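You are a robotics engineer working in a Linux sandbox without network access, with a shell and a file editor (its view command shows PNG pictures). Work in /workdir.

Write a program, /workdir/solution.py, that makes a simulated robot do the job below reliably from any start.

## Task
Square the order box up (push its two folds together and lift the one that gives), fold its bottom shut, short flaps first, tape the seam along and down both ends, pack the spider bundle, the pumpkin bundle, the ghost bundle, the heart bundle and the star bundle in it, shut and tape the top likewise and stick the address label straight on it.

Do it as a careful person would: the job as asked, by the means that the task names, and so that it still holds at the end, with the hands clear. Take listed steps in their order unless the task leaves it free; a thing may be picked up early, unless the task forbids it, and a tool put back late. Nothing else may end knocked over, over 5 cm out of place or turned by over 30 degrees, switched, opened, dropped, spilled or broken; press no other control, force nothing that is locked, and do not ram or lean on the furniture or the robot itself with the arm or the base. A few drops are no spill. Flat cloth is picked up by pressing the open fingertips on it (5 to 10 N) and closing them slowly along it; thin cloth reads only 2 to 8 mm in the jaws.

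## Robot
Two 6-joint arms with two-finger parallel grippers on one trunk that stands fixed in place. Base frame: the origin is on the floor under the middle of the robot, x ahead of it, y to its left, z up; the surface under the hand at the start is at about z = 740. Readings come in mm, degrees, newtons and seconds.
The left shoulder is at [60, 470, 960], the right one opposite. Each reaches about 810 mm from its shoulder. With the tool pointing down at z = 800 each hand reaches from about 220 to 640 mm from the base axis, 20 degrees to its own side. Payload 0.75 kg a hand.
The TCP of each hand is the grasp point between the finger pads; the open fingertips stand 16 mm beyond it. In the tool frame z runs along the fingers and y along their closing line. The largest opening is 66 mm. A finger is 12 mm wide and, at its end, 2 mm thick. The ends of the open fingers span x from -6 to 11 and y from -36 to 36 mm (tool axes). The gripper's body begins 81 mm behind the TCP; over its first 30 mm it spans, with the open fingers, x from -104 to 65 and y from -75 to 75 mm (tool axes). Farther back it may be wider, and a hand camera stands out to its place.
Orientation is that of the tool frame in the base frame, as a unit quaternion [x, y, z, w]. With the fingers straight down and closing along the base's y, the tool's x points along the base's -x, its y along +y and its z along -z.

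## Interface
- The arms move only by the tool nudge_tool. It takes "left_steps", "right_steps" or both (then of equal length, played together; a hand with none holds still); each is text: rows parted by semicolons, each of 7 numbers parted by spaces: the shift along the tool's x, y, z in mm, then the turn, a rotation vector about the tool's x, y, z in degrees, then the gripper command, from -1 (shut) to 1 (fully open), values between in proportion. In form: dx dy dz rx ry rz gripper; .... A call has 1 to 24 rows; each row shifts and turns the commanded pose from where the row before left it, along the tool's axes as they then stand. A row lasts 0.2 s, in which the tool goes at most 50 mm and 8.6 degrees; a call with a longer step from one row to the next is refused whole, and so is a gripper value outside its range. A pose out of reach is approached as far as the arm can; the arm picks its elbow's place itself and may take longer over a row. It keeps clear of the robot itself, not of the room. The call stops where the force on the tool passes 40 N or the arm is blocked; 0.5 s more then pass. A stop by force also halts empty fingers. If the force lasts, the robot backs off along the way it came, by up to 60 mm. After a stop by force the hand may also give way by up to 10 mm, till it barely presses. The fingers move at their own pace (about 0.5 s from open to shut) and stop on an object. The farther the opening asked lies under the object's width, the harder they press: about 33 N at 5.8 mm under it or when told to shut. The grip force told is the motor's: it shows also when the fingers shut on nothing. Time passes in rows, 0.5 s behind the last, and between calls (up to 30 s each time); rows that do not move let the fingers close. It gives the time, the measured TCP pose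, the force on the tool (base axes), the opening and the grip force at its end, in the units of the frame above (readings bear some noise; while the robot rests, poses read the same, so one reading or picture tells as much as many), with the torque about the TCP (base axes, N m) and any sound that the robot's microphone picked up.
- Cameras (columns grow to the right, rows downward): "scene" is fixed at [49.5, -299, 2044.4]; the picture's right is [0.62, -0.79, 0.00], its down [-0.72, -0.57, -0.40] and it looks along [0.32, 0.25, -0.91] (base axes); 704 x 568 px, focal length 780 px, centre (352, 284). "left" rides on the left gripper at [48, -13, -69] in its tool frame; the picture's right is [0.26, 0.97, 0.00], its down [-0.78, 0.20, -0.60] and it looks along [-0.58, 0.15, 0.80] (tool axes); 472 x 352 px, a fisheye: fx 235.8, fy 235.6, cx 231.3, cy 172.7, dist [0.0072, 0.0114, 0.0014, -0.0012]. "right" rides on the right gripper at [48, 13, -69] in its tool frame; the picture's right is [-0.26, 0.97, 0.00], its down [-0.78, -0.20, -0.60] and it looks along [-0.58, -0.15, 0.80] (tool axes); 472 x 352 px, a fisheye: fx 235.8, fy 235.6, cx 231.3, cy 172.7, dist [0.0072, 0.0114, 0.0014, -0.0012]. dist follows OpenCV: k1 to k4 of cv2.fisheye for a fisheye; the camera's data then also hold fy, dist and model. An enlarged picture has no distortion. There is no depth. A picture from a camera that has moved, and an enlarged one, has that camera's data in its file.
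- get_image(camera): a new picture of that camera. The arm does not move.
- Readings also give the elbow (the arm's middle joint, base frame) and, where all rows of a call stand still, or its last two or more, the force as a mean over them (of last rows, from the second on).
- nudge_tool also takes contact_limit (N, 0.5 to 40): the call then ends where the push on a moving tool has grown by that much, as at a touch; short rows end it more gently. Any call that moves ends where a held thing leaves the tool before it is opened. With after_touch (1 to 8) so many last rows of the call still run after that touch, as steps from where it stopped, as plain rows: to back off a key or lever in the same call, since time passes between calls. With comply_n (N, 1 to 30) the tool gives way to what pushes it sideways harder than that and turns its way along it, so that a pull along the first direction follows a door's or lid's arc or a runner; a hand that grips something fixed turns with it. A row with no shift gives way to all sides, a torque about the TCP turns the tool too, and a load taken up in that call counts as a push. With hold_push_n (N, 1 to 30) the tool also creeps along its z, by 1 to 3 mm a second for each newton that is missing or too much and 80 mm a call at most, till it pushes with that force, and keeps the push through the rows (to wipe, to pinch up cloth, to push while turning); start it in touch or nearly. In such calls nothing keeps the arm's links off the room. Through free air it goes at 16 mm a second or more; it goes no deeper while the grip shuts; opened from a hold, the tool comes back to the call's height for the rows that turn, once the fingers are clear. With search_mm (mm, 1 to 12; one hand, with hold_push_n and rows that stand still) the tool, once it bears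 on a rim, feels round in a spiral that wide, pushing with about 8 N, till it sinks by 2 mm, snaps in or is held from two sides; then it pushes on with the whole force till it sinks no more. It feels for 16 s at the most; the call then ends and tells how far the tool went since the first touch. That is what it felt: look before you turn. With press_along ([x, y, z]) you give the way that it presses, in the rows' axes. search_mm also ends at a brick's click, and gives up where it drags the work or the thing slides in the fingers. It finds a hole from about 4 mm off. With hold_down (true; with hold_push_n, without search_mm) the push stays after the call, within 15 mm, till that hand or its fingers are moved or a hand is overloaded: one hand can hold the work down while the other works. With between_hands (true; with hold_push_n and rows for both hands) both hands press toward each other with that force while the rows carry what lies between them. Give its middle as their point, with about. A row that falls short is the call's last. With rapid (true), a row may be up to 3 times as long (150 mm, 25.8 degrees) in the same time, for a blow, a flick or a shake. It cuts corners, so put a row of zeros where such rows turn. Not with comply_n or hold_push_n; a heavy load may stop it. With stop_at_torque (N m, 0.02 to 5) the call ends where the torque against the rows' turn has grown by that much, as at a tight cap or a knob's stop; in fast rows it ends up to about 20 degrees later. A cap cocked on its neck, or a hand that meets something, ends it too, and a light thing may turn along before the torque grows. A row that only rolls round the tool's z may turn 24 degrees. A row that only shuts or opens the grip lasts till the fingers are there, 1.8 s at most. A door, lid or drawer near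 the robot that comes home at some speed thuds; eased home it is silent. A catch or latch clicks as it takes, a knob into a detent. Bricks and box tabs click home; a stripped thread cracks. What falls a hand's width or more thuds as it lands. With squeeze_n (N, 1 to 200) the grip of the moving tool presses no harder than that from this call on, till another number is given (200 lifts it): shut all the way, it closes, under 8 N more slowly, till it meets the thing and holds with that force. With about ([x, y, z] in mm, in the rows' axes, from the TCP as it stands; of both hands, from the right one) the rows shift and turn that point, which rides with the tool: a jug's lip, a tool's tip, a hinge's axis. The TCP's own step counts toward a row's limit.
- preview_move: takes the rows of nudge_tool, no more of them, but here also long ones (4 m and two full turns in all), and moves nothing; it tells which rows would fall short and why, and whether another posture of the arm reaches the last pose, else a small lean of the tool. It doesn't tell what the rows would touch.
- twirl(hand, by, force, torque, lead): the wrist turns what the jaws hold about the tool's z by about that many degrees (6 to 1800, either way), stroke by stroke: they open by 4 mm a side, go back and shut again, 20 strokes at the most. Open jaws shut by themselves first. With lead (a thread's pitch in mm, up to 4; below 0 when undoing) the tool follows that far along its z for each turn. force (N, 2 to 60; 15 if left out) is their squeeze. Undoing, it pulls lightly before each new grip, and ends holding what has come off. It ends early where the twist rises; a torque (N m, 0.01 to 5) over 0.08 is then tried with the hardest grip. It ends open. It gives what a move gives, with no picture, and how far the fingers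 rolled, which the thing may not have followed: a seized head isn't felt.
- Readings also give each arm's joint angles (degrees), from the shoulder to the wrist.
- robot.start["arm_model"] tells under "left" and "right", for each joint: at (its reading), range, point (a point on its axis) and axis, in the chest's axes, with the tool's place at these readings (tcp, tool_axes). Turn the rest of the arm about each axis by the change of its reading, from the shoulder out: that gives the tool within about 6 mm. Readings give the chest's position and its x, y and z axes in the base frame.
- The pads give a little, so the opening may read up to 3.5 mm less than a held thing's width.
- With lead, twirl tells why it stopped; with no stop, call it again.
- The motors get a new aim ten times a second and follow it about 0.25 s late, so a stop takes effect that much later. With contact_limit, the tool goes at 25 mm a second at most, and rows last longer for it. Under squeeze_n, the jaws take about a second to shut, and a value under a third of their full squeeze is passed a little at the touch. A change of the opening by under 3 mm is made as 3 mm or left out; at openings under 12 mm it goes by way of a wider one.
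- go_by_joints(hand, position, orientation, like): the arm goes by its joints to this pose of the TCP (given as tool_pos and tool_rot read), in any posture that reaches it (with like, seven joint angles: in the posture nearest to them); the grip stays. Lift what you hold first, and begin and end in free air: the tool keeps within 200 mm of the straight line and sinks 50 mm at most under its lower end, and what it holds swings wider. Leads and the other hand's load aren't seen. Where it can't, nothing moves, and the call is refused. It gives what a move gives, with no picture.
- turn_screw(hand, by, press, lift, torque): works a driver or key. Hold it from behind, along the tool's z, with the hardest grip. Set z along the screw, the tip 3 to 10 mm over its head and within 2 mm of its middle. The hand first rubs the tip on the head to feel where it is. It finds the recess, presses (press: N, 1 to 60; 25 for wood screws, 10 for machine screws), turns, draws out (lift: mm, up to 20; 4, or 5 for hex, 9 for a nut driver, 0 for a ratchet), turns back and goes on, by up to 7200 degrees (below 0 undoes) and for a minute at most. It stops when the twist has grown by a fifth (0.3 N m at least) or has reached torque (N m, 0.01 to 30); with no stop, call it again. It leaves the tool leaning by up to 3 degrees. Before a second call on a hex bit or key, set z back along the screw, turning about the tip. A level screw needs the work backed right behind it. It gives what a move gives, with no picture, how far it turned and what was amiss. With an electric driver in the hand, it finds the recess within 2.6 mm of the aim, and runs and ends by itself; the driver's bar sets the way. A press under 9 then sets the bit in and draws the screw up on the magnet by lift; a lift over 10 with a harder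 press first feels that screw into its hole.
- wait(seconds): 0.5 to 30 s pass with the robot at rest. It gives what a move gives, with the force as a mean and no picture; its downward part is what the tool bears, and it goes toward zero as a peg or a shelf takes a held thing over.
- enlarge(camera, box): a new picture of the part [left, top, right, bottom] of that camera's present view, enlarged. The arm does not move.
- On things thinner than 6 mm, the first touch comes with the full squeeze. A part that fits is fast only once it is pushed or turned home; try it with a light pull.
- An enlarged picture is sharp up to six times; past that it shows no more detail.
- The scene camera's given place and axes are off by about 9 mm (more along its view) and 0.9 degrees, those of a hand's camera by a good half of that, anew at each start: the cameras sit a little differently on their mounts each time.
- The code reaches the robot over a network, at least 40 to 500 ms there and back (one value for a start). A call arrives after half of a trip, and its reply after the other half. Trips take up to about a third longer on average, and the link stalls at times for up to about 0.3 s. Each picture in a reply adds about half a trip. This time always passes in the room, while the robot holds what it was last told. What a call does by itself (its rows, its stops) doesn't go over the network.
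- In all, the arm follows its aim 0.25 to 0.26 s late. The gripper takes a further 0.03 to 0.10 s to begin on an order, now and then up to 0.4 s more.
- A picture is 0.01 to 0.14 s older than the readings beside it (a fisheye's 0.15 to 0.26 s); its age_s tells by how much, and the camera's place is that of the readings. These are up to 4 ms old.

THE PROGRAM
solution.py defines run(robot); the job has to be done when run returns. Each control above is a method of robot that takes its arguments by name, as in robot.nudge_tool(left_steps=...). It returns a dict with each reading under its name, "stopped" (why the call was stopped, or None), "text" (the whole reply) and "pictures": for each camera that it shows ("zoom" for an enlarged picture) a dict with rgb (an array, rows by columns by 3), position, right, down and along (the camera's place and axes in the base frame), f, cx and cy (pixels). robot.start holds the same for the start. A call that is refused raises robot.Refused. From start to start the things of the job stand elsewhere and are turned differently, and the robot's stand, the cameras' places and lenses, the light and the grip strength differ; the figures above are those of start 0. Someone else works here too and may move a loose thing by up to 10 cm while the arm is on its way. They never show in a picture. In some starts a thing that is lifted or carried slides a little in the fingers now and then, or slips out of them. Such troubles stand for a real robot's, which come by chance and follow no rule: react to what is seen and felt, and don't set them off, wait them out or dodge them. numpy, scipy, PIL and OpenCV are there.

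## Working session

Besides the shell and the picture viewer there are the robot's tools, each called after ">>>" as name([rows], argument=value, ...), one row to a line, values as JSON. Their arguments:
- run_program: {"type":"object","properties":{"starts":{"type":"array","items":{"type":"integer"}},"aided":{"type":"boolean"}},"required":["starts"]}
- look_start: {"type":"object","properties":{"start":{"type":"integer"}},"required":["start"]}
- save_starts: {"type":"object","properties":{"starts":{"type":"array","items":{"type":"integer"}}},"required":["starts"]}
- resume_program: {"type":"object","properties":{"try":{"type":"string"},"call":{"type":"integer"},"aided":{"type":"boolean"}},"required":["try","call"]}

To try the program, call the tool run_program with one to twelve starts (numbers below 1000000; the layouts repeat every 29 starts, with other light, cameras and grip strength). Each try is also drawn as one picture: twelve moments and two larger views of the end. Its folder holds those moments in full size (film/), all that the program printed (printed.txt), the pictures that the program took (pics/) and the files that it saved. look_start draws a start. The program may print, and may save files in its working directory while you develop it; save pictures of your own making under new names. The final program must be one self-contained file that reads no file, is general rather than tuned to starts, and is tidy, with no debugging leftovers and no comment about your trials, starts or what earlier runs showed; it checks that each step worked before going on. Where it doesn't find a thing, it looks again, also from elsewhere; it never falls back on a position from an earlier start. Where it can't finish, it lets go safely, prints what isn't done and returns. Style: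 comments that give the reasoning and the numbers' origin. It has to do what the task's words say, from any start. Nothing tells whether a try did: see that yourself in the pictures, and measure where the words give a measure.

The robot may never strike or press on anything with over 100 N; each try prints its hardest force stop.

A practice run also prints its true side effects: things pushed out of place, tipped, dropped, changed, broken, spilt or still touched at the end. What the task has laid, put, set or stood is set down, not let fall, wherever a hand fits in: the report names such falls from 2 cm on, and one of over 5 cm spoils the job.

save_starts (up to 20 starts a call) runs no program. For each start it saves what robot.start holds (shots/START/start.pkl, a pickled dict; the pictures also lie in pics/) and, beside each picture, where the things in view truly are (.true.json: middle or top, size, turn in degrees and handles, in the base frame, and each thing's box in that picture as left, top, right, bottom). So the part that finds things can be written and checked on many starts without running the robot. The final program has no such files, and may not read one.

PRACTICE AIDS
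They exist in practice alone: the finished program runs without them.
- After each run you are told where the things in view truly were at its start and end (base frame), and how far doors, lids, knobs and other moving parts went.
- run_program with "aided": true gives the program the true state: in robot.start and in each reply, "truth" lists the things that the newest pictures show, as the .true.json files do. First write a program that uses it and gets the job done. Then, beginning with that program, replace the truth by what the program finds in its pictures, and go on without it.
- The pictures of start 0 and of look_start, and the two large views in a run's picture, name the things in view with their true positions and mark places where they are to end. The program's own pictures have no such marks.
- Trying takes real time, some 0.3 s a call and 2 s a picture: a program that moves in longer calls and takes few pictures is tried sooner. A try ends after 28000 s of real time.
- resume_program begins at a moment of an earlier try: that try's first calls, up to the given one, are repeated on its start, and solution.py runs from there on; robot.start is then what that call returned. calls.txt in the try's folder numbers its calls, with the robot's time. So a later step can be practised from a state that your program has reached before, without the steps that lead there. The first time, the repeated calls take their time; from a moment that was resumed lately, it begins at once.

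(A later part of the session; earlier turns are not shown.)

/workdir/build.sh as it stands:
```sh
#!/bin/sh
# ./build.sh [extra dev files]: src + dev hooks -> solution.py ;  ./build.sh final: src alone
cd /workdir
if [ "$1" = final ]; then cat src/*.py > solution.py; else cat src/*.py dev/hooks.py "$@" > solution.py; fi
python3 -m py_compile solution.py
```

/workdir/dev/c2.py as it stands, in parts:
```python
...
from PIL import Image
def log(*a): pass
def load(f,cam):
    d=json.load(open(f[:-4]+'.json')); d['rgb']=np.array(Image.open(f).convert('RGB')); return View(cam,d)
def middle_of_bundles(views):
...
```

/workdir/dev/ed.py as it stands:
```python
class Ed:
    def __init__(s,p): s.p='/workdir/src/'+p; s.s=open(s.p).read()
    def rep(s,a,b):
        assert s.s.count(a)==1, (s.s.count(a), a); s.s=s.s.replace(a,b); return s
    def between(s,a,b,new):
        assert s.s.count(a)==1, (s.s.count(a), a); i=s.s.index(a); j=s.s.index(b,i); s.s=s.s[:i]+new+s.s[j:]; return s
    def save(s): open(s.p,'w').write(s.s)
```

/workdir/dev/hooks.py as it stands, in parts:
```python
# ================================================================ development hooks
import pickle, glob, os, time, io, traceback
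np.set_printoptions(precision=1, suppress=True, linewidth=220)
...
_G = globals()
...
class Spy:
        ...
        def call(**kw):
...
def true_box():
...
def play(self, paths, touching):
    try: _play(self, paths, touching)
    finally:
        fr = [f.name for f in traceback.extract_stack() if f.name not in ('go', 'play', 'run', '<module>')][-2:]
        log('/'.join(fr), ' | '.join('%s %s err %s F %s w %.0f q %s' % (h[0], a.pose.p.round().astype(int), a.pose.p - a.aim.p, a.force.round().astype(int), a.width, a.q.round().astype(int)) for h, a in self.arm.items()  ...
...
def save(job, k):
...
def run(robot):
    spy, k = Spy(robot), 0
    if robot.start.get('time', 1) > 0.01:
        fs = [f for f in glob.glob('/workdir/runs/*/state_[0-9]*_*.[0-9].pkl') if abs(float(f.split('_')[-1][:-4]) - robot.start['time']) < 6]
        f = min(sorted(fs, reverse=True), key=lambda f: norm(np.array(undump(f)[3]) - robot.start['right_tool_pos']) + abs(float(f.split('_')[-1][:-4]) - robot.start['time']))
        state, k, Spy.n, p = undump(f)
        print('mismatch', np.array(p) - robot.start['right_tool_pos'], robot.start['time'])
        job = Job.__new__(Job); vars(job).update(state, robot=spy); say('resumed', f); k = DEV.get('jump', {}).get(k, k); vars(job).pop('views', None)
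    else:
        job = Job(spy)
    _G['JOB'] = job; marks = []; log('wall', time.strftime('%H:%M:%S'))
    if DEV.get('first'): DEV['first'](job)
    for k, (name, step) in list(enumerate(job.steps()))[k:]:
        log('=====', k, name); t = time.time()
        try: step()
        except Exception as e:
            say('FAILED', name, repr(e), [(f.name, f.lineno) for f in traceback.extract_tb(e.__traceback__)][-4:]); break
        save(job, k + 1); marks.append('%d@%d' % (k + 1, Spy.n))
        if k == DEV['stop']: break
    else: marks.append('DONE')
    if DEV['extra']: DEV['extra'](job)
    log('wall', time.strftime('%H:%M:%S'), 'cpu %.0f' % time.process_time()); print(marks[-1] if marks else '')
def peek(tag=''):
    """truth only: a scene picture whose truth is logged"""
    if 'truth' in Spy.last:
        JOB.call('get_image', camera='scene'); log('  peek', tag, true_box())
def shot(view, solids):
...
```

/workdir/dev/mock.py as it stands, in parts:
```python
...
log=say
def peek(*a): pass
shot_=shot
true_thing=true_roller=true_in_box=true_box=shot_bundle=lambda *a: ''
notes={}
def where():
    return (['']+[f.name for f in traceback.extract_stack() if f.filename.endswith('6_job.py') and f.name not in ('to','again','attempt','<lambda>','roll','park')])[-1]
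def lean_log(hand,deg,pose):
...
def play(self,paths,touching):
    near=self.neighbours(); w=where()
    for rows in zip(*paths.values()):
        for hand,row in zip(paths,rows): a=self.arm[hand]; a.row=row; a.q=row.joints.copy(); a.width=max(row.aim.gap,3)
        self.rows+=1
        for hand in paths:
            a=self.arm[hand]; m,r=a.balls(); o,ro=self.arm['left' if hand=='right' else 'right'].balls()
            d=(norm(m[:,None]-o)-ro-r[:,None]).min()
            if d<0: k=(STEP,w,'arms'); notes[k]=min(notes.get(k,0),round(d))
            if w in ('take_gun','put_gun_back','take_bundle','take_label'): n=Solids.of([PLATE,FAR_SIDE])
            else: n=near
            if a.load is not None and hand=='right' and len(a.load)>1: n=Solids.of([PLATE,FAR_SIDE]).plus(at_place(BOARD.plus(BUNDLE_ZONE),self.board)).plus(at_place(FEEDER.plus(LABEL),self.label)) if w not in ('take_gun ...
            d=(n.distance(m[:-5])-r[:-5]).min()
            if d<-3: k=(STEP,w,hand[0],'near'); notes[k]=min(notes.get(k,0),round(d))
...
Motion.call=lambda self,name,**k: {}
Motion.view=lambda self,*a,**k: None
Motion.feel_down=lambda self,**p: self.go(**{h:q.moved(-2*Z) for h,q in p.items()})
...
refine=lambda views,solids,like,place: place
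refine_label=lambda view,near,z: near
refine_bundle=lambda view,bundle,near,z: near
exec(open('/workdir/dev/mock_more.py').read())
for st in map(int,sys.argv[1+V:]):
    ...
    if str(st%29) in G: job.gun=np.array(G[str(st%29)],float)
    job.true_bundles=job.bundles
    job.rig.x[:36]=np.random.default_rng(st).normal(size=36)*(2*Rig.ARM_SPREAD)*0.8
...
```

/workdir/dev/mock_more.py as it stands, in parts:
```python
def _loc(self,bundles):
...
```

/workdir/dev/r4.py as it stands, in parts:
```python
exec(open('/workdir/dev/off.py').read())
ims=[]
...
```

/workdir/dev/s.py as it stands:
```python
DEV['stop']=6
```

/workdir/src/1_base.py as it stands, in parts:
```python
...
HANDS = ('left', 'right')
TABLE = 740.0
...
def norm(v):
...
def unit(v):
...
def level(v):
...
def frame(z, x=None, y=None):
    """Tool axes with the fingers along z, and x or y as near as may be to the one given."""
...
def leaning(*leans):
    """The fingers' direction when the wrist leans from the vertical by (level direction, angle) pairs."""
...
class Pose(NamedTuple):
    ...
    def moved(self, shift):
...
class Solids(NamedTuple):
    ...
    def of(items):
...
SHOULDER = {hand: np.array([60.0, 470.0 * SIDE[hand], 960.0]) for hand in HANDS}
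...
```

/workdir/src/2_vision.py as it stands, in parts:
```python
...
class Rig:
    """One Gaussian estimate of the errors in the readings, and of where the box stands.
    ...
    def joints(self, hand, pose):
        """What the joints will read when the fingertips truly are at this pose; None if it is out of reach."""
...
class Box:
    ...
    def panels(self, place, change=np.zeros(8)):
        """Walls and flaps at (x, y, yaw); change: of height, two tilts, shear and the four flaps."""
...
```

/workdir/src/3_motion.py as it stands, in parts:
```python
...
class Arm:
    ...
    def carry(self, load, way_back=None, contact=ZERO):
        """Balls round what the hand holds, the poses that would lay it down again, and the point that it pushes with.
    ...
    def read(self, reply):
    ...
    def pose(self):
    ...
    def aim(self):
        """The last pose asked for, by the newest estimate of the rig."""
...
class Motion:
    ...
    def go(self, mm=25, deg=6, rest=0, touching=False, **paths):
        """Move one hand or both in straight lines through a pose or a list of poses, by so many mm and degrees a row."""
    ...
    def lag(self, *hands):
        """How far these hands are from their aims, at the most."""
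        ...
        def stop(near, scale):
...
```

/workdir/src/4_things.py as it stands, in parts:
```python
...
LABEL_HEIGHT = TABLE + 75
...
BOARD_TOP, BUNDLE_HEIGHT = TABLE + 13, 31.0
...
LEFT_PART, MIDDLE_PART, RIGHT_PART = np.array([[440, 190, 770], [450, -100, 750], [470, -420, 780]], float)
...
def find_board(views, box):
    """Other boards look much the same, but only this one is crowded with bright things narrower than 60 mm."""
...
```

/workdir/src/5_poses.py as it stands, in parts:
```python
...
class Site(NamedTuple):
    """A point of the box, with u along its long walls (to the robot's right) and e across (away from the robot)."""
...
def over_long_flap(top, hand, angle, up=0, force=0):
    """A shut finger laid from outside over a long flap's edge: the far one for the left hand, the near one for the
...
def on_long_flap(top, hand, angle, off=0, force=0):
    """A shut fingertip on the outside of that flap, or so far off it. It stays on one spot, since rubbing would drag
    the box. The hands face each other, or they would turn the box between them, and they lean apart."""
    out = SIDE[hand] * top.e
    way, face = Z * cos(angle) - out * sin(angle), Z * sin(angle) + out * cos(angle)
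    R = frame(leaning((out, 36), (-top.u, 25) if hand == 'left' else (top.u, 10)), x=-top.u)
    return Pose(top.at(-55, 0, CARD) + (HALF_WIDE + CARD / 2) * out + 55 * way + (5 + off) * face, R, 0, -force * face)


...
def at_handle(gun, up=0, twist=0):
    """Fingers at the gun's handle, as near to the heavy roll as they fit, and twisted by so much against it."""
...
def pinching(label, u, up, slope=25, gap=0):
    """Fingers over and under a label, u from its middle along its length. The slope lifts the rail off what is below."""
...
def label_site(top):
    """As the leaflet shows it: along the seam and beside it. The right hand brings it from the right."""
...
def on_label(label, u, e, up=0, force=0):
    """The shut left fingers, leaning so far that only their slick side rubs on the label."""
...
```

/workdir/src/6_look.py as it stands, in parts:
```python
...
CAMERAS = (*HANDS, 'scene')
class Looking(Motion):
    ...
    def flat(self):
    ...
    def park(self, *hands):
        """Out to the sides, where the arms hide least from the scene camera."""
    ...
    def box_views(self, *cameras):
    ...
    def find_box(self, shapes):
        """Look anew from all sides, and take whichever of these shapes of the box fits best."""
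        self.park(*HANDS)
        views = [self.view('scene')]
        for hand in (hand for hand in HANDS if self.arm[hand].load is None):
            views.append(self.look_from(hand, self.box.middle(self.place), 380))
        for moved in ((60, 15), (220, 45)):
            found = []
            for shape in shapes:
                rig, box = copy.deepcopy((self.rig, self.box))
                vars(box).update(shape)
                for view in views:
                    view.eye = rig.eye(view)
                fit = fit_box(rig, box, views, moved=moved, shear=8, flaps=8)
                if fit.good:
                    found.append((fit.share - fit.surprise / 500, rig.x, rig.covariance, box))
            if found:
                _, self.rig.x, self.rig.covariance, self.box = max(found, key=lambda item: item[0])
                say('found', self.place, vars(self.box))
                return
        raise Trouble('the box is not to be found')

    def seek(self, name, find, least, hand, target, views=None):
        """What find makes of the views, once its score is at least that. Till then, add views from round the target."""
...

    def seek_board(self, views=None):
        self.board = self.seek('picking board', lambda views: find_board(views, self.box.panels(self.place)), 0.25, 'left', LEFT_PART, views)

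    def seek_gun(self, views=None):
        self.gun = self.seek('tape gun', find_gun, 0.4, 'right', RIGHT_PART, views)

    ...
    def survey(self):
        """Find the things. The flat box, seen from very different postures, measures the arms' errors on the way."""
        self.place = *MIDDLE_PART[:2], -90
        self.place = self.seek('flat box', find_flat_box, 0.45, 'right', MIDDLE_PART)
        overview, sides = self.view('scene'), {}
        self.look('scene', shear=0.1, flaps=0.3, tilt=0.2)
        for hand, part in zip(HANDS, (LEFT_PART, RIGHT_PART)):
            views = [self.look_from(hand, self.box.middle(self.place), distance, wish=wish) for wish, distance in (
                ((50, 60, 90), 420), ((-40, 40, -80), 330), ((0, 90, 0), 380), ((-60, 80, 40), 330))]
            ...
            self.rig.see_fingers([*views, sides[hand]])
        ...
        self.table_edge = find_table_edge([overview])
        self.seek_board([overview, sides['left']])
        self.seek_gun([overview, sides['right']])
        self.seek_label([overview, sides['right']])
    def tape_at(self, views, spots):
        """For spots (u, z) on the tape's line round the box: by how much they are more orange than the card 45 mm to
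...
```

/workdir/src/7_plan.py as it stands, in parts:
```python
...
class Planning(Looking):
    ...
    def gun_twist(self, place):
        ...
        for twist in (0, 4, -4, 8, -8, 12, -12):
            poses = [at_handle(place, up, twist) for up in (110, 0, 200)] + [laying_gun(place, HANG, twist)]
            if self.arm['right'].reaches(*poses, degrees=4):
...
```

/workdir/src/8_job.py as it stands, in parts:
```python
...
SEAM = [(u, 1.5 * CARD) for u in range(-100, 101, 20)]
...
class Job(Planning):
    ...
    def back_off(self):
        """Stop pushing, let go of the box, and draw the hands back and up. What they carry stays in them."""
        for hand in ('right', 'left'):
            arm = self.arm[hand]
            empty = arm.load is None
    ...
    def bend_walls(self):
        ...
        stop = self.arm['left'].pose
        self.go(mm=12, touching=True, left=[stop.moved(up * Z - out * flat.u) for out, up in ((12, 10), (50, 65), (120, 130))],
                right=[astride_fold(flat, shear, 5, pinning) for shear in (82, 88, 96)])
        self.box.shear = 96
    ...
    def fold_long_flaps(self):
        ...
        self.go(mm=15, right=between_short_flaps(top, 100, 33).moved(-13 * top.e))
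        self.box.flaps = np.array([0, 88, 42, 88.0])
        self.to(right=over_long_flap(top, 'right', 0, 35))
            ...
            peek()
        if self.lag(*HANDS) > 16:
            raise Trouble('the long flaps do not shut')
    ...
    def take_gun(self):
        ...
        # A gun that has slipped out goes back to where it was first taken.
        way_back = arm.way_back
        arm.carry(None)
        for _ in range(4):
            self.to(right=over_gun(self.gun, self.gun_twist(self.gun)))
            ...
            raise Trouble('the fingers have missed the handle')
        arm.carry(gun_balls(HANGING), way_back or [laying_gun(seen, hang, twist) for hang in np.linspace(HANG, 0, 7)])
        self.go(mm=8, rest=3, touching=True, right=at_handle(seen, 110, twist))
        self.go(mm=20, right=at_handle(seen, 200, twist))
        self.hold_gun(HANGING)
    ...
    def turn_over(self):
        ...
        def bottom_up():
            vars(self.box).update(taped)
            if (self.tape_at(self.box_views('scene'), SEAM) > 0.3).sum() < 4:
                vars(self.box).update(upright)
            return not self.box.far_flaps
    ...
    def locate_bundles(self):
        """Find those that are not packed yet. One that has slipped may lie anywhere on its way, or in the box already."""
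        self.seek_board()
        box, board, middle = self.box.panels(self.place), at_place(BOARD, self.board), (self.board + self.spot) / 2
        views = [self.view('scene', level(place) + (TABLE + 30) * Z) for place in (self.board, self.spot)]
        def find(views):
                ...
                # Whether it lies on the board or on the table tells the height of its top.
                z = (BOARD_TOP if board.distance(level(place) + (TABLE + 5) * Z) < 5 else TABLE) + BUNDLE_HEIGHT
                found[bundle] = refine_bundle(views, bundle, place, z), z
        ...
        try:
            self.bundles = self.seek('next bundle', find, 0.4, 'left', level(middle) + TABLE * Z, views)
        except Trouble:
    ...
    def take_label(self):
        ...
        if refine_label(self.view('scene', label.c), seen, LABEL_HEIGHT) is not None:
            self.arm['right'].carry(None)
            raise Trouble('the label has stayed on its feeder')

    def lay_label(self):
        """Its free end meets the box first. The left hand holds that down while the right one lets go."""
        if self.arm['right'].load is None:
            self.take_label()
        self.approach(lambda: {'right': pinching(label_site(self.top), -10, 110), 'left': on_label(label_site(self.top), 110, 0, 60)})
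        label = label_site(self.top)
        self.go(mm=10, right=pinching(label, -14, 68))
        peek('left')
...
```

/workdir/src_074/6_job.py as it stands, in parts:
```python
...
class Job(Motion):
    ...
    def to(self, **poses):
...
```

```bash
cd /workdir && cat > /tmp/e3.py <<'EOF'
exec(open('/workdir/dev/ed.py').read())
e=Ed('8_job.py')
e.rep('''        way_back = arm.way_back
        arm.carry(None)
''','''        arm.carry(None, arm.way_back)
''').rep("way_back or [laying_gun","arm.way_back or [laying_gun").rep("at_handle(seen, 200, twist)","at_handle(seen, 250, twist)")
e.rep('''            if (self.tape_at(self.box_views('scene'), SEAM) > 0.3).sum() < 4:
''','''            lead = self.tape_at(self.box_views(*CAMERAS), SEAM)
            if (lead > 0.4).sum() < (lead < 0.4).sum():
''')
e.rep('''        self.seek_board()
        box, board''','''        self.park(*HANDS)
        box, board''').rep("(TABLE + 5) * Z) < 5 else","(TABLE + 5) * Z) < 10 else").rep("find, 0.4, 'left'","find, 0.43, 'left'")
e.rep('''        self.arm['right'].carry(None)

    def rub_label(self):
        """Rub it on from the middle outward, and see that it lies straight."""
        label, right = label_site(self.top), self.arm['right']
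        if norm(right.pose.p - label.c) < 60:
            self.go(mm=6, touching=True, right=[pinching(label, u, up, gap=12) for u, up in ((-60, 9), (-75, 25))])
        self.park('right')
''','''        self.arm['right'].carry(None)
        with contextlib.suppress(Trouble):
            self.go(mm=6, touching=True, right=[pinching(label, u, up, gap=12) for u, up in ((-60, 9), (-75, 25))])
            self.go(mm=8, touching=True, left=on_label(label, 15, 0, 20))

    def rub_label(self):
        """Rub it on from the middle outward, and see that it lies straight."""
        label = label_site(self.top)
        self.park('right')
''').save()
Ed('7_plan.py').rep("(110, 0, 200)","(110, 0, 250)").save()
Ed('6_look.py').between("    def seek_board(","    def seek_gun(","").rep("        self.seek_board([overview, sides['left']])\n",'''        self.board = self.seek('picking board', lambda views: find_board(views, self.box.panels(self.place)), 0.25,
                               'left', LEFT_PART, [overview, sides['left']])
''').save()
s=open('/workdir/dev/hooks.py').read()
s=s.replace("import pickle, glob,","import re, pickle, glob,")
s=s.replace('''def peek(tag=''):''','''def peek(camera='scene'):''').replace("JOB.call('get_image', camera='scene'); log('  peek', tag, true_box())","JOB.call('get_image', camera=camera); log('  peek', true_box())")
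s=s.replace("        log('=====', k, name); t = time.time()","        log('=====', k, name); _G['STEP'] = k")
s+='''def shot_all(views, solids):
    for view in views: shot(view, solids)
def _saving(name):
    f = getattr(Job, name)
    def g(self, *a, **k):
        log('--', name); r = f(self, *a, **k); save(self, STEP); log('-- saved', name); return r
    g.__name__ = name; setattr(Job, name, g)
for _n in ('lock_square', 'fold_short_flaps', 'slide_box', 'take_gun', 'carry_open_box'): _saving(_n)
'''
s=s.replace("if f.name not in ('go', 'play', 'run', '<module>')][-2:]","if f.name not in ('go', 'play', 'run', '<module>', 'g', 'travel', 'to')][-2:]")
open('/workdir/dev/hooks.py','w').write(s)
s=open('/workdir/dev/mock.py').read()
s=s.replace("f.filename.endswith('6_job.py') and f.name not in ('to','again','attempt','<lambda>','roll','park')","f.filename.endswith('8_job.py') and f.name not in ('to','again','attempt','<lambda>','roll','park','lay_down')").replace("6_job.py","8_job.py")
s=s.replace("a.width=max(row.aim.gap,3)","a.width=max(row.aim.gap,{'take_gun':22,'hold_flaps':22}.get(w,45 if w in('take_bundle','stow') else 22 if a.load is not None else 3))")
s=s.replace("shot_bundle=lambda","shot_bundle=shot_all=lambda").replace("refine_label=lambda view,near,z: near","refine_label=lambda view,near,z: None if view=='scene' and z==LABEL_HEIGHT else near").replace("Motion.view=lambda self,*a,**k: None","Motion.view=lambda self,c,*a,**k: c")
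s=s.replace("job.true_bundles=job.bundles","job.true_bundles=job.bundles; job.bundles={}")
open('/workdir/dev/mock.py','w').write(s)
open('/workdir/dev/mock_more.py','w').write('''def _loc(self):
    self.park(*HANDS)
    for b in self.unpacked: self.bundles[b]=self.true_bundles[b.name],BOARD_TOP+BUNDLE_HEIGHT
Job.locate_bundles=_loc
class _F: good=True
fit_box=lambda *a,**k: _F
Job.tape_at=lambda self,views,spots: np.full(len(spots),0.0 if STEP==5 else 1.0)
_open=Job.open_folds
def _of(self,*a):
    try: _open(self,*a)
    except Trouble as e:
        if 'did not give' not in str(e): raise
        self.box.shear=25; self.go(right=self.arm['right'].aim.moved(80*Z))
Job.open_folds=_of
Job.again=lambda self,step,*a,**k: step()
Job.find_box=lambda *a: None
def _bo(self): raise
Job.back_off=_bo
''')
s=open('/workdir/dev/off.py').read()
open('/workdir/dev/off.py','w').write(s+'''def log(*a): pass
lean_log=log
''')
EOF
python3 /tmp/e3.py && ./build.sh dev/s.py && (python3 dev/mock.py 0 1 2 3 4 7 8 9 > /tmp/m1.txt 2>&1 & python3 dev/mock.py 11 12 13 14 16 19 20 26 > /tmp/m2.txt 2>&1; wait; cat /tmp/m1.txt /tmp/m2.txt | cut -c1-420)
```

```text
0  rows 3435 18s 4/tape_along/arms=-3 12/tape_along/arms=-3 13/lay_label/arms=-33
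1  rows 3397 17s 4/tape_along/arms=-13 9/take_bundle/l/near=-53 9/hand_over/l/near=-41 10/take_bundle/l/near=-61 10/hand_over/l/near=-54 12/tape_along/arms=-13 13/lay_label/arms=-30
2  rows 3465 20s 4/tape_along/arms=-8 12/tape_along/arms=-8 13/lay_label/arms=-24
3  rows 3399 21s 4/tape_along/arms=-2 12/tape_along/arms=-3 13/lay_label/arms=-11
4  rows 3377 18s 4/tape_along/arms=-9 11/start/arms=0 12/tape_along/arms=-10 13/lay_label/arms=-35
7  rows 3440 16s 4/tape_along/arms=-4 6/take_bundle/l/near=-9 12/tape_along/arms=-5 13/lay_label/arms=-36
8  rows 3497 18s 4/hold_flaps/l/lean=4 4/tape_along/l/lean=3 4/tape_along/arms=-9 12/tape_along/l/lean=3 12/tape_along/arms=-9 13/lay_label/arms=-23
9 FAILED 3 fold the bottom shut the right hand cannot turn on to [ 247. -153.  996.] ['attempt', 'fold_long_flaps'] rows 677 4s 1/make_room/l/near=-7 3/fold_long_flaps/r/lean=3
11 FAILED 11 fold the top shut the right hand cannot turn on to [215. -43. 922.] ['attempt', 'fold_long_flaps'] rows 2539 11s 4/tape_along/arms=-9
12  rows 3488 16s 4/tape_along/arms=-2 12/tape_along/arms=-3 13/lay_label/arms=-32
13  rows 3431 17s 4/tape_along/arms=-7 4/tape_left_end/l/lean=3 6/take_bundle/l/near=-29 6/hand_over/l/near=-16 12/tape_along/arms=-6 13/lay_label/arms=-16
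14  rows 3418 13s 4/tape_along/arms=-2 6/take_bundle/l/near=-20 6/hand_over/l/near=-13 12/tape_along/arms=-2 13/lay_label/arms=-32
16  rows 3386 20s 4/tape_along/arms=-2 9/take_bundle/l/near=-40 9/hand_over/l/near=-38 10/take_bundle/l/near=-24 10/hand_over/l/near=-18 12/tape_along/arms=-2 13/lay_label/arms=-32
19  rows 3505 19s 4/tape_along/arms=-4 12/tape_along/arms=-4 13/take_label/r/near=-4 13/lay_label/arms=-30
20 FAILED 3 fold the bottom shut the right hand cannot turn on to [ 252. -147.  996.] ['attempt', 'fold_long_flaps'] rows 654 3s 3/lock_square/arms=-1
26  rows 3399 16s 13/lay_label/arms=-34
```

```bash
cd /workdir && cat > /tmp/q.py <<'EOF'
exec(open('/workdir/dev/off.py').read())
rig=Rig()
for place in ([355,-105,-38],[330,-110,-49],[320,-60,-28],[400,-140,-35]):
  for z in (903.5,831):
    top=Site.of(place,z); print(place,z)
    for h in HANDS:
        print('  ',h[0],*[None if q is None else q.round().astype(int) for q in (rig.joints(h,p) for p in (over_long_flap(top,h,0,35),over_long_flap(top,h,18,12),on_long_flap(top,h,15,30).moved(25*Z),on_long_flap(top,h,15,10),on_long_flap(top,h,92)))])
EOF
python3 /tmp/q.py
```

```text
[355, -105, -38] 903.5
   l [ 43  17 106 103  54 -35] [ 46  21 107 109  52 -41] [45 21 80 37 56 -1] [47 23 83 39 51 -3] [54 29 84 41 41 -2]
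   r [ 44 -11 143 129  44 -54] [ 44  -2 141 134  47 -61] [ 56 -18 127  10  35  85] [ 56 -12 127  13  29  82] [ 55   3 122  19  19  74]
[355, -105, -38] 831
   l [ 43  26 109 111  57 -48] [ 46  30 109 116  57 -53] [ 45  26  88  44  47 -11] [ 47  29  89  46  42 -13] [ 54  36  88  50  34 -15]
   r [ 44   4 148 140  57 -72] [ 44  13 143 143  61 -76] [ 56 -11 136  18  20  77] [ 56  -3 135  26  14  67] [ 55  13 126  56   8  36]
[330, -110, -49] 903.5
   l [ 41  22  98  93  64 -29] [ 44  25 101  97  62 -35] [44 27 72 39 65 -9] [ 47  28  76  41  60 -11] [ 53  31  81  43  50 -12]
   r [ 61 -14 147 171  33 -83] [ 59  -5 145 169  40 -83] [ 70 -18 127 -15  36 125] [ 68 -12 128 -16  29 125] [ 63   2 123 -16  19 123]
[330, -110, -49] 831
   l [ 41  30 101  99  66 -41] [ 44  33 102 103  64 -46] [ 44  30  80  44  57 -18] [ 47  33  82  46  52 -21] [ 53  38  84  50  43 -23]
   r [ 61   2 151 174  53 -87] [ 59  11 147 172  59 -87] [ 70 -11 136 -25  21 137] [ 68  -4 135 -32  15 143] [ 63  12 128 -55   6 163]
[320, -60, -28] 903.5
   l [ 49   3 127 122  45 -49] [ 53   8 127 131  45 -57] [ 49   5 103  35  42   7] [ 51   8 105  37  37   6] [ 59  17 104  40  27   6]
   r [ 47  -7 140 121  47 -50] [ 49   1 137 127  50 -57] [ 59 -15 124  17  36  74] [ 59  -9 125  19  30  71] [ 60   6 119  26  22  64]
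[320, -60, -28] 831
   l [ 49  15 130 132  54 -64] [ 53  20 129 139  55 -70] [ 49  11 111  47  32  -7] [ 51  15 111  52  28 -11] [ 59  26 107  62  19 -17]
   r [ 47   7 143 132  58 -68] [ 49  15 139 135  61 -72] [ 59  -8 133  27  22  62] [ 59  -1 132  36  16  53] [ 60  15 123  57  11  32]
[400, -140, -35] 903.5
   l [ 44  25  94 102  50 -30] [ 47  28  95 107  48 -35] [45 31 64 34 59  6] [47 33 67 35 54  5] [53 39 67 35 46  7]
   r [ 27  -7 139 109  56 -45] [ 30   1 137 115  57 -52] [ 40 -17 126  26  41  57] [ 41 -11 127  29  34  54] [ 44   4 121  37  25  47]
[400, -140, -35] 831
   l [ 44  32  97 110  53 -43] [ 47  36  97 115  52 -48] [45 34 73 39 50 -3] [47 37 74 41 45 -4] [53 45 71 42 38 -2]
   r [ 27   7 143 119  63 -64] [ 30  15 139 123  65 -68] [ 40 -10 135  39  27  42] [ 41  -3 134  48  22  33] [ 44  14 126  66  16  15]
```

```bash
cd /workdir && cat > /tmp/e4.py <<'EOF'
exec(open('/workdir/dev/ed.py').read())
Ed('5_poses.py').rep("    R = frame(leaning((out, 36), (-top.u, 25) if hand == 'left' else (top.u, 10)), x=-top.u)\n","    R = frame(leaning((out, 36), (-top.u, 25)) if hand == 'left' else leaning((out, 21), (top.u, 6)), x=-top.u)\n").save()
Ed('8_job.py').between("        for hand in ('right', 'left'):\n            self.go(mm=9","        if self.lag(*HANDS) > 16:",'''        for hand, flap in (('right', 0), ('left', 2)):
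            self.go(mm=9, touching=True, **{hand: [over_long_flap(top, hand, 30), over_long_flap(top, hand, 18, 28)]})
            self.box.flaps[flap] = 18
            self.to(**{hand: on_long_flap(top, hand, 15, 30).moved(25 * Z)})
            self.go(mm=12, **{hand: on_long_flap(top, hand, 15, 10)})
            self.go(mm=6, touching=True, **{hand: [on_long_flap(top, hand, angle, force=np.interp(angle, (15, 45, 81, 92), (0, 7, 7, 11)))
                                                   for angle in range(15, 93, 11)]})
            self.box.flaps[flap] = 90
            peek()
''').rep("np.array([0, 88, 42, 88.0])","np.array([0, 88, 42, 88], float)").save()
EOF
python3 /tmp/e4.py && python3 /tmp/q.py | grep '^   r' && ./build.sh dev/s.py && (python3 dev/mock.py 9 20 5 6 10 15 17 > /tmp/m1.txt 2>&1 & python3 dev/mock.py 11 18 21 22 23 24 25 27 28 > /tmp/m2.txt 2>&1; wait; cat /tmp/m1.txt /tmp/m2.txt | sed 's/ [0-9]*\/tape_along\/arms=[-0-9]*//g; s/ 13.lay_label.arms=[-0-9]*//' | cut -c1-420)
```

```text
   r [ 44 -11 143 129  44 -54] [ 44  -2 141 134  47 -61] [ 57 -10 114   5  55  92] [ 57  -5 114   5  49  91] [ 56   9 108   6  42  89]
   r [ 44   4 148 140  57 -72] [ 44  13 143 143  61 -76] [ 57  -5 123   6  40  90] [ 57   1 122   7  35  89] [ 56  16 114   9  29  86]
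   r [ 61 -14 147 171  33 -83] [ 59  -5 145 169  40 -83] [ 67 -10 114  -5  55 117] [ 65  -6 115  -4  49 115] [ 62   8 110  -3  41 111]
   r [ 61   2 151 174  53 -87] [ 59  11 147 172  59 -87] [ 67  -5 124  -6  40 118] [ 65   1 123  -6  35 117] [ 62  15 115  -4  28 113]
   r [ 47  -7 140 121  47 -50] [ 49   1 137 127  50 -57] [ 61  -8 111   7  56  85] [ 61  -3 112   8  50  85] [ 62  11 105   8  43  83]
   r [ 47   7 143 132  58 -68] [ 49  15 139 135  61 -72] [ 61  -3 121   9  41  83] [ 61   4 119  10  36  82] [ 62  18 110  11  31  80]
   r [ 27  -7 139 109  56 -45] [ 30   1 137 115  57 -52] [ 44 -10 114  11  57  74] [ 45  -5 114  12  51  73] [ 46   9 109  13  43  73]
   r [ 27   7 143 119  63 -64] [ 30  15 139 123  65 -68] [ 44  -5 123  14  43  70] [ 45   1 122  15  37  68] [ 46  16 114  17  31  67]
9  rows 3697 20s 1/make_room/l/near=-7
20  rows 3513 17s 3/lock_square/arms=-1 12/hold_flaps/l/lean=3 12/tape_along/l/lean=5
5  rows 3456 12s
6  rows 3451 12s
10  rows 3456 13s
15  rows 3419 13s
17  rows 3435 14s
11  rows 3490 17s 12/tape_right_end/r/near=-6 12/tape_left_end/r/near=-5
18  rows 3455 14s
21  rows 3384 15s
22  rows 3416 18s 1/bend_walls/l/near=-23 13/take_label/r/near=-10
23  rows 3407 14s 1/set_stop/l/lean=3 1/open_folds/l/lean=3 1/bend_walls/l/near=-39
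24  rows 3489 16s 13/take_label/r/lean=3
25  rows 3435 17s
27  rows 3489 13s
28  rows 3429 11s
```

```bash
cd /workdir && cat > /tmp/e5.py <<'EOF'
exec(open('/workdir/dev/ed.py').read())
Ed('8_job.py').rep('''        self.go(mm=12, touching=True, left=[stop.moved(up * Z - out * flat.u) for out, up in ((12, 10), (50, 65), (120, 130))],
''','''        home = unit(level(SHOULDER['left'] - stop.p))
        self.go(mm=12, touching=True, left=[stop.moved(up * Z - out * flat.u + back * home) for out, up, back in ((12, 10, 0), (45, 65, 5), (55, 130, 70))],
''').save()
EOF
python3 /tmp/e5.py && echo "" > dev/s.py && ./build.sh dev/s.py && python3 dev/mock.py 22 23 | cut -c1-300
```

```text
22  rows 3417 19s 4/tape_along/arms=-18 12/tape_along/arms=-18 13/take_label/r/near=-10 13/lay_label/arms=-21
23  rows 3406 14s 1/set_stop/l/lean=3 1/open_folds/l/lean=3 4/tape_along/arms=-9 12/tape_along/arms=-9 13/lay_label/arms=-20
```

>>> run_program(starts=[29,30,31,36,37,38,40,43,48,49,53,54], aided=true)

```text
start 29: the program ran to its end; ended at 904 s after 512 calls; force stops 3, the hardest at 40 N; side effects: order carton right is still touched; order carton back is still touched; order carton left is still touched; picture: runs/075_start29/film.png
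truly, at the start (base frame, mm): order box middle [457.0, -23.0, 742.0], turned -78.0 degrees; spider bundle middle [563.0, 216.0, 769.0], turned -96.0 degrees; order box inside top [418.0, -32.0, 818.0], turned -78.0 degrees; pumpkin bundle middle [477.0, 272.0, 769.0], turned -96.0 degrees; ghost bundle middle [466.0, 179.0, 769.0], turned -96.0 degrees; heart bundle middle [382.0, 283.0, 769.0], turned -96.0 degrees; star bundle middle [372.0, 189.0, 769.0], turned -96.0 degrees; address label middle [652.0, -268.0, 815.0], turned -90.0 degrees; order box left bottom flap middle [371.0, -6.0, 748.0], turned to 0.0 degrees (shut 90.0, open 0.0); order box front bottom flap middle [375.0, -41.0, 742.0], turned to 0.0 degrees (shut 90.0, open 0.0); order box left wall middle [449.0, 11.0, 748.0], turned to 2.0 degrees (shut 90.0, open 0.0); order box back bottom flap middle [407.0, -188.0, 751.0], turned to 0.0 degrees (shut 90.0, open 0.0); order picking board middle [468.0, 226.0, 747.0], turned -96.0 degrees; order box back wall middle [489.0, -170.0, 751.0], turned to 178.0 degrees (shut 90.0, open 0.0); order box left top flap middle [527.0, 28.0, 748.0], turned to 0.0 degrees (shut 90.0, open 0.0); order box front top flap middle [538.0, -5.0, 742.0], turned to 0.0 degrees (shut 90.0, open 0.0)
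truly, at the end (base frame, mm): order box middle [377.0, -48.0, 766.0], turned -92.0 degrees; spider bundle middle [563.0, 216.0, 769.0], turned -96.0 degrees; order box inside top [338.0, -29.0, 841.0], turned -92.0 degrees; pumpkin bundle middle [477.0, 272.0, 769.0], turned -96.0 degrees; ghost bundle middle [466.0, 179.0, 769.0], turned -96.0 degrees; heart bundle middle [382.0, 283.0, 769.0], turned -96.0 degrees; star bundle middle [372.0, 189.0, 769.0], turned -96.0 degrees; address label middle [652.0, -268.0, 815.0], turned -90.0 degrees; order box left wall middle [381.0, 43.0, 817.0], turned to 62.8 degrees (shut 90.0, open 0.0); order box right wall middle [372.0, -175.0, 865.0], turned to 62.8 degrees (shut 90.0, open 0.0); order box back wall middle [376.0, -84.0, 915.0], turned to 117.2 degrees (shut 90.0, open 0.0); order box left bottom flap middle [301.0, 46.0, 817.0], turned to 0.0 degrees (shut 90.0, open 0.0); order box right bottom flap middle [292.0, -171.0, 865.0], turned to 0.1 degrees (shut 90.0, open 0.0); order box left top flap middle [461.0, 40.0, 817.0], turned to -0.2 degrees (shut 90.0, open 0.0); order box right top flap middle [452.0, -178.0, 865.0], turned to 0.0 degrees (shut 90.0, open 0.0); order box back bottom flap middle [292.0, -80.0, 915.0], turned to 0.1 degrees (shut 90.0, open 0.0)
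truly, parts that move: order box left bottom flap turns from 90 (shut) to 0 (open) degrees: 0 at the start, 0 to 0.4 on the way, 0 at the end; order box front bottom flap turns from 90 (shut) to 0 (open) degrees: 0 at the start, 0 to 0.3 on the way, 0.3 at the end; order box left wall turns from 90 (shut) to 0 (open) degrees: 2 at the start, 2 to 75.5 on the way, 62.8 at the end; order box back bottom flap turns from 90 (shut) to 0 (open) degrees: 0 at the start, 0 to 0.1 on the way, 0.1 at the end; order box back wall turns from 90 (shut) to 0 (open) degrees: 178 at the start, 104.5 to 178 on the way, 117.2 at the end; order box left top flap turns from 90 (shut) to 0 (open) degrees: 0 at the start, -0.2 to 0 on the way, -0.2 at the end; order box front top flap turns from 90 (shut) to 0 (open) degrees: 0 at the start, 0 to 1.3 on the way, 0.5 at the end; order box back top flap turns from 90 (shut) to 0 (open) degrees: 0 at the start, 0 to 0.1 on the way, 0.1 at the end
91 stopped in row 8 (right hand): the force on the tool passed its limit at 40 N (the readings are from after the stop); the commanded pose is now the measured one; trying again ['attempt', 'bend_walls', 'go']
153 the fingers have missed the fold; trying again ['attempt', 'bend_walls']
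213 the fingers have missed the fold; trying again ['attempt', 'bend_walls']
274 the fingers have missed the fold; trying again ['attempt', 'bend_walls']
345 stopped in row 8 (right hand): the force on the tool passed its limit at 40 N (the readings are from after the stop); the commanded pose is now the measured one; trying again ['attempt', 'bend_walls', 'go']
405 the fingers have missed the fold; trying again ['attempt', 'bend_walls']
451 the box does not look as it should; trying again ['attempt', 'make_room', 'see']
512 FAILED square the box up Stopped('stopped in row 8 (right hand): the force on the tool passed its limit at 40 N (the readings are from after the stop); the commanded pose is now the measured one') [('bend_walls', 1850), ('go', 782), ('play', 2528), ('play', 805)]
1@31

start 30: the program ran to its end; ended at 946 s after 522 calls; force stops 1, the hardest at 40 N; side effects: order carton right is still touched; order carton back is still touched; order carton left is still touched; picture: runs/075_start30/film.png
truly, at the start (base frame, mm): order box middle [492.0, -20.0, 742.0], turned -96.0 degrees; spider bundle middle [467.0, 208.0, 769.0], turned 92.0 degrees; order box inside top [453.0, -16.0, 818.0], turned -96.0 degrees; pumpkin bundle middle [561.0, 164.0, 769.0], turned 92.0 degrees; ghost bundle middle [558.0, 258.0, 769.0], turned 92.0 degrees; heart bundle middle [656.0, 167.0, 769.0], turned 92.0 degrees; star bundle middle [652.0, 261.0, 769.0], turned 92.0 degrees; address label middle [665.0, -248.0, 815.0], turned -103.0 degrees; order box back bottom flap middle [393.0, -160.0, 751.0], turned to 0.0 degrees (shut 90.0, open 0.0); order box front bottom flap middle [409.0, -11.0, 742.0], turned to 0.0 degrees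 (shut 90.0, open 0.0); order box back wall middle [476.0, -169.0, 751.0], turned to 178.0 degrees (shut 90.0, open 0.0); order box left bottom flap middle [416.0, 23.0, 748.0], turned to 0.0 degrees (shut 90.0, open 0.0); order box left wall middle [496.0, 15.0, 748.0], turned to 2.0 degrees (shut 90.0, open 0.0); order box back top flap middle [560.0, -178.0, 751.0], turned to 0.0 degrees (shut 90.0, open 0.0); order box front top flap middle [576.0, -29.0, 742.0], turned to 0.0 degrees (shut 90.0, open 0.0); order box left top flap middle [575.0, 7.0, 748.0], turned to 0.0 degrees (shut 90.0, open 0.0)
truly, at the end (base frame, mm): order box middle [463.0, -76.0, 767.0], turned -94.0 degrees; spider bundle middle [467.0, 208.0, 769.0], turned 92.0 degrees; order box inside top [426.0, -56.0, 843.0], turned -94.0 degrees; pumpkin bundle middle [561.0, 164.0, 769.0], turned 92.0 degrees; ghost bundle middle [558.0, 258.0, 769.0], turned 92.0 degrees; heart bundle middle [656.0, 167.0, 769.0], turned 92.0 degrees; star bundle middle [652.0, 261.0, 769.0], turned 92.0 degrees; address label middle [665.0, -248.0, 815.0], turned -103.0 degrees; order box left wall middle [471.0, 12.0, 817.0], turned to 61.3 degrees (shut 90.0, open 0.0); order box right wall middle [454.0, -205.0, 866.0], turned to 61.3 degrees (shut 90.0, open 0.0); order box back wall middle [463.0, -116.0, 915.0], turned to 118.8 degrees (shut 90.0, open 0.0); order box left top flap middle [551.0, 6.0, 815.0], turned to -0.1 degrees (shut 90.0, open 0.0); order box right bottom flap middle [375.0, -198.0, 867.0], turned to 0.0 degrees (shut 90.0, open 0.0); order box left bottom flap middle [391.0, 19.0, 819.0], turned to 0.4 degrees (shut 90.0, open 0.0); order box right top flap middle [534.0,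 -211.0, 864.0], turned to 0.0 degrees (shut 90.0, open 0.0); order box back bottom flap middle [379.0, -109.0, 917.0], turned to 0.2 degrees (shut 90.0, open 0.0)
truly, parts that move: order box back bottom flap turns from 90 (shut) to 0 (open) degrees: 0 at the start, 0 to 0.2 on the way, 0.2 at the end; order box front bottom flap turns from 90 (shut) to 0 (open) degrees: 0 at the start, 0 to 0.3 on the way, 0.1 at the end; order box back wall turns from 90 (shut) to 0 (open) degrees: 178 at the start, 102.5 to 178 on the way, 118.8 at the end; order box left bottom flap turns from 90 (shut) to 0 (open) degrees: 0 at the start, 0 to 0.4 on the way, 0.4 at the end; order box left wall turns from 90 (shut) to 0 (open) degrees: 2 at the start, 2 to 77.5 on the way, 61.3 at the end; order box back top flap turns from 90 (shut) to 0 (open) degrees: 0 at the start, 0 to 0.2 on the way, 0.2 at the end; order box front top flap turns from 90 (shut) to 0 (open) degrees: 0 at the start, 0 to 1.3 on the way, 0.5 at the end; order box left top flap turns from 90 (shut) to 0 (open) degrees: 0 at the start, -0.1 to 0 on the way, -0.1 at the end
68 stopped in row 5 (left hand): the force on the tool passed its limit at 40 N (the readings are from after the stop); the commanded pose is now the measured one; trying again ['attempt', 'open_folds', 'go']
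123 the fingers have missed the fold; trying again ['attempt', 'bend_walls']
199 the fingers have missed the fold; trying again ['attempt', 'bend_walls']
265 the fingers have missed the fold; trying again ['attempt', 'bend_walls']
329 the fingers have missed the fold; trying again ['attempt', 'bend_walls']
393 the fingers have missed the fold; trying again ['attempt', 'bend_walls']
457 the fingers have missed the fold; trying again ['attempt', 'bend_walls']
522 FAILED square the box up Trouble('the fingers have missed the fold') [('square_up', 1766), ('again', 1726), ('attempt', 1764), ('bend_walls', 1853)]
1@31

start 31: the program ran to its end; ended at 807 s after 433 calls; force stops 1, the hardest at 42 N; side effects: order carton right top is still touched; picture: runs/075_start31/film.png
truly, at the start (base frame, mm): order box middle [449.0, -92.0, 742.0], turned -102.0 degrees; spider bundle middle [346.0, 327.0, 769.0], turned 8.0 degrees; order box inside top [410.0, -84.0, 818.0], turned -102.0 degrees; pumpkin bundle middle [311.0, 230.0, 769.0], turned 8.0 degrees; ghost bundle middle [404.0, 242.0, 769.0], turned 8.0 degrees; heart bundle middle [323.0, 136.0, 769.0], turned 8.0 degrees; star bundle middle [417.0, 148.0, 769.0], turned 8.0 degrees; address label middle [649.0, -312.0, 815.0], turned -86.0 degrees; order box left bottom flap middle [377.0, -42.0, 748.0], turned to 0.0 degrees (shut 90.0, open 0.0); order box front bottom flap middle [367.0, -75.0, 742.0], turned to 0.0 degrees (shut 90.0, open 0.0); order box left wall middle [456.0, -58.0, 748.0], turned to 2.0 degrees (shut 90.0, open 0.0); order box back bottom flap middle [336.0, -222.0, 751.0], turned to 0.0 degrees (shut 90.0, open 0.0); order box back wall middle [418.0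, -239.0, 751.0], turned to 178.0 degrees (shut 90.0, open 0.0); order box left top flap middle [534.0, -74.0, 748.0], turned to 0.0 degrees (shut 90.0, open 0.0); order box front top flap middle [531.0, -109.0, 742.0], turned to 0.0 degrees (shut 90.0, open 0.0); order picking board middle [358.0, 233.0, 747.0], turned 8.0 degrees
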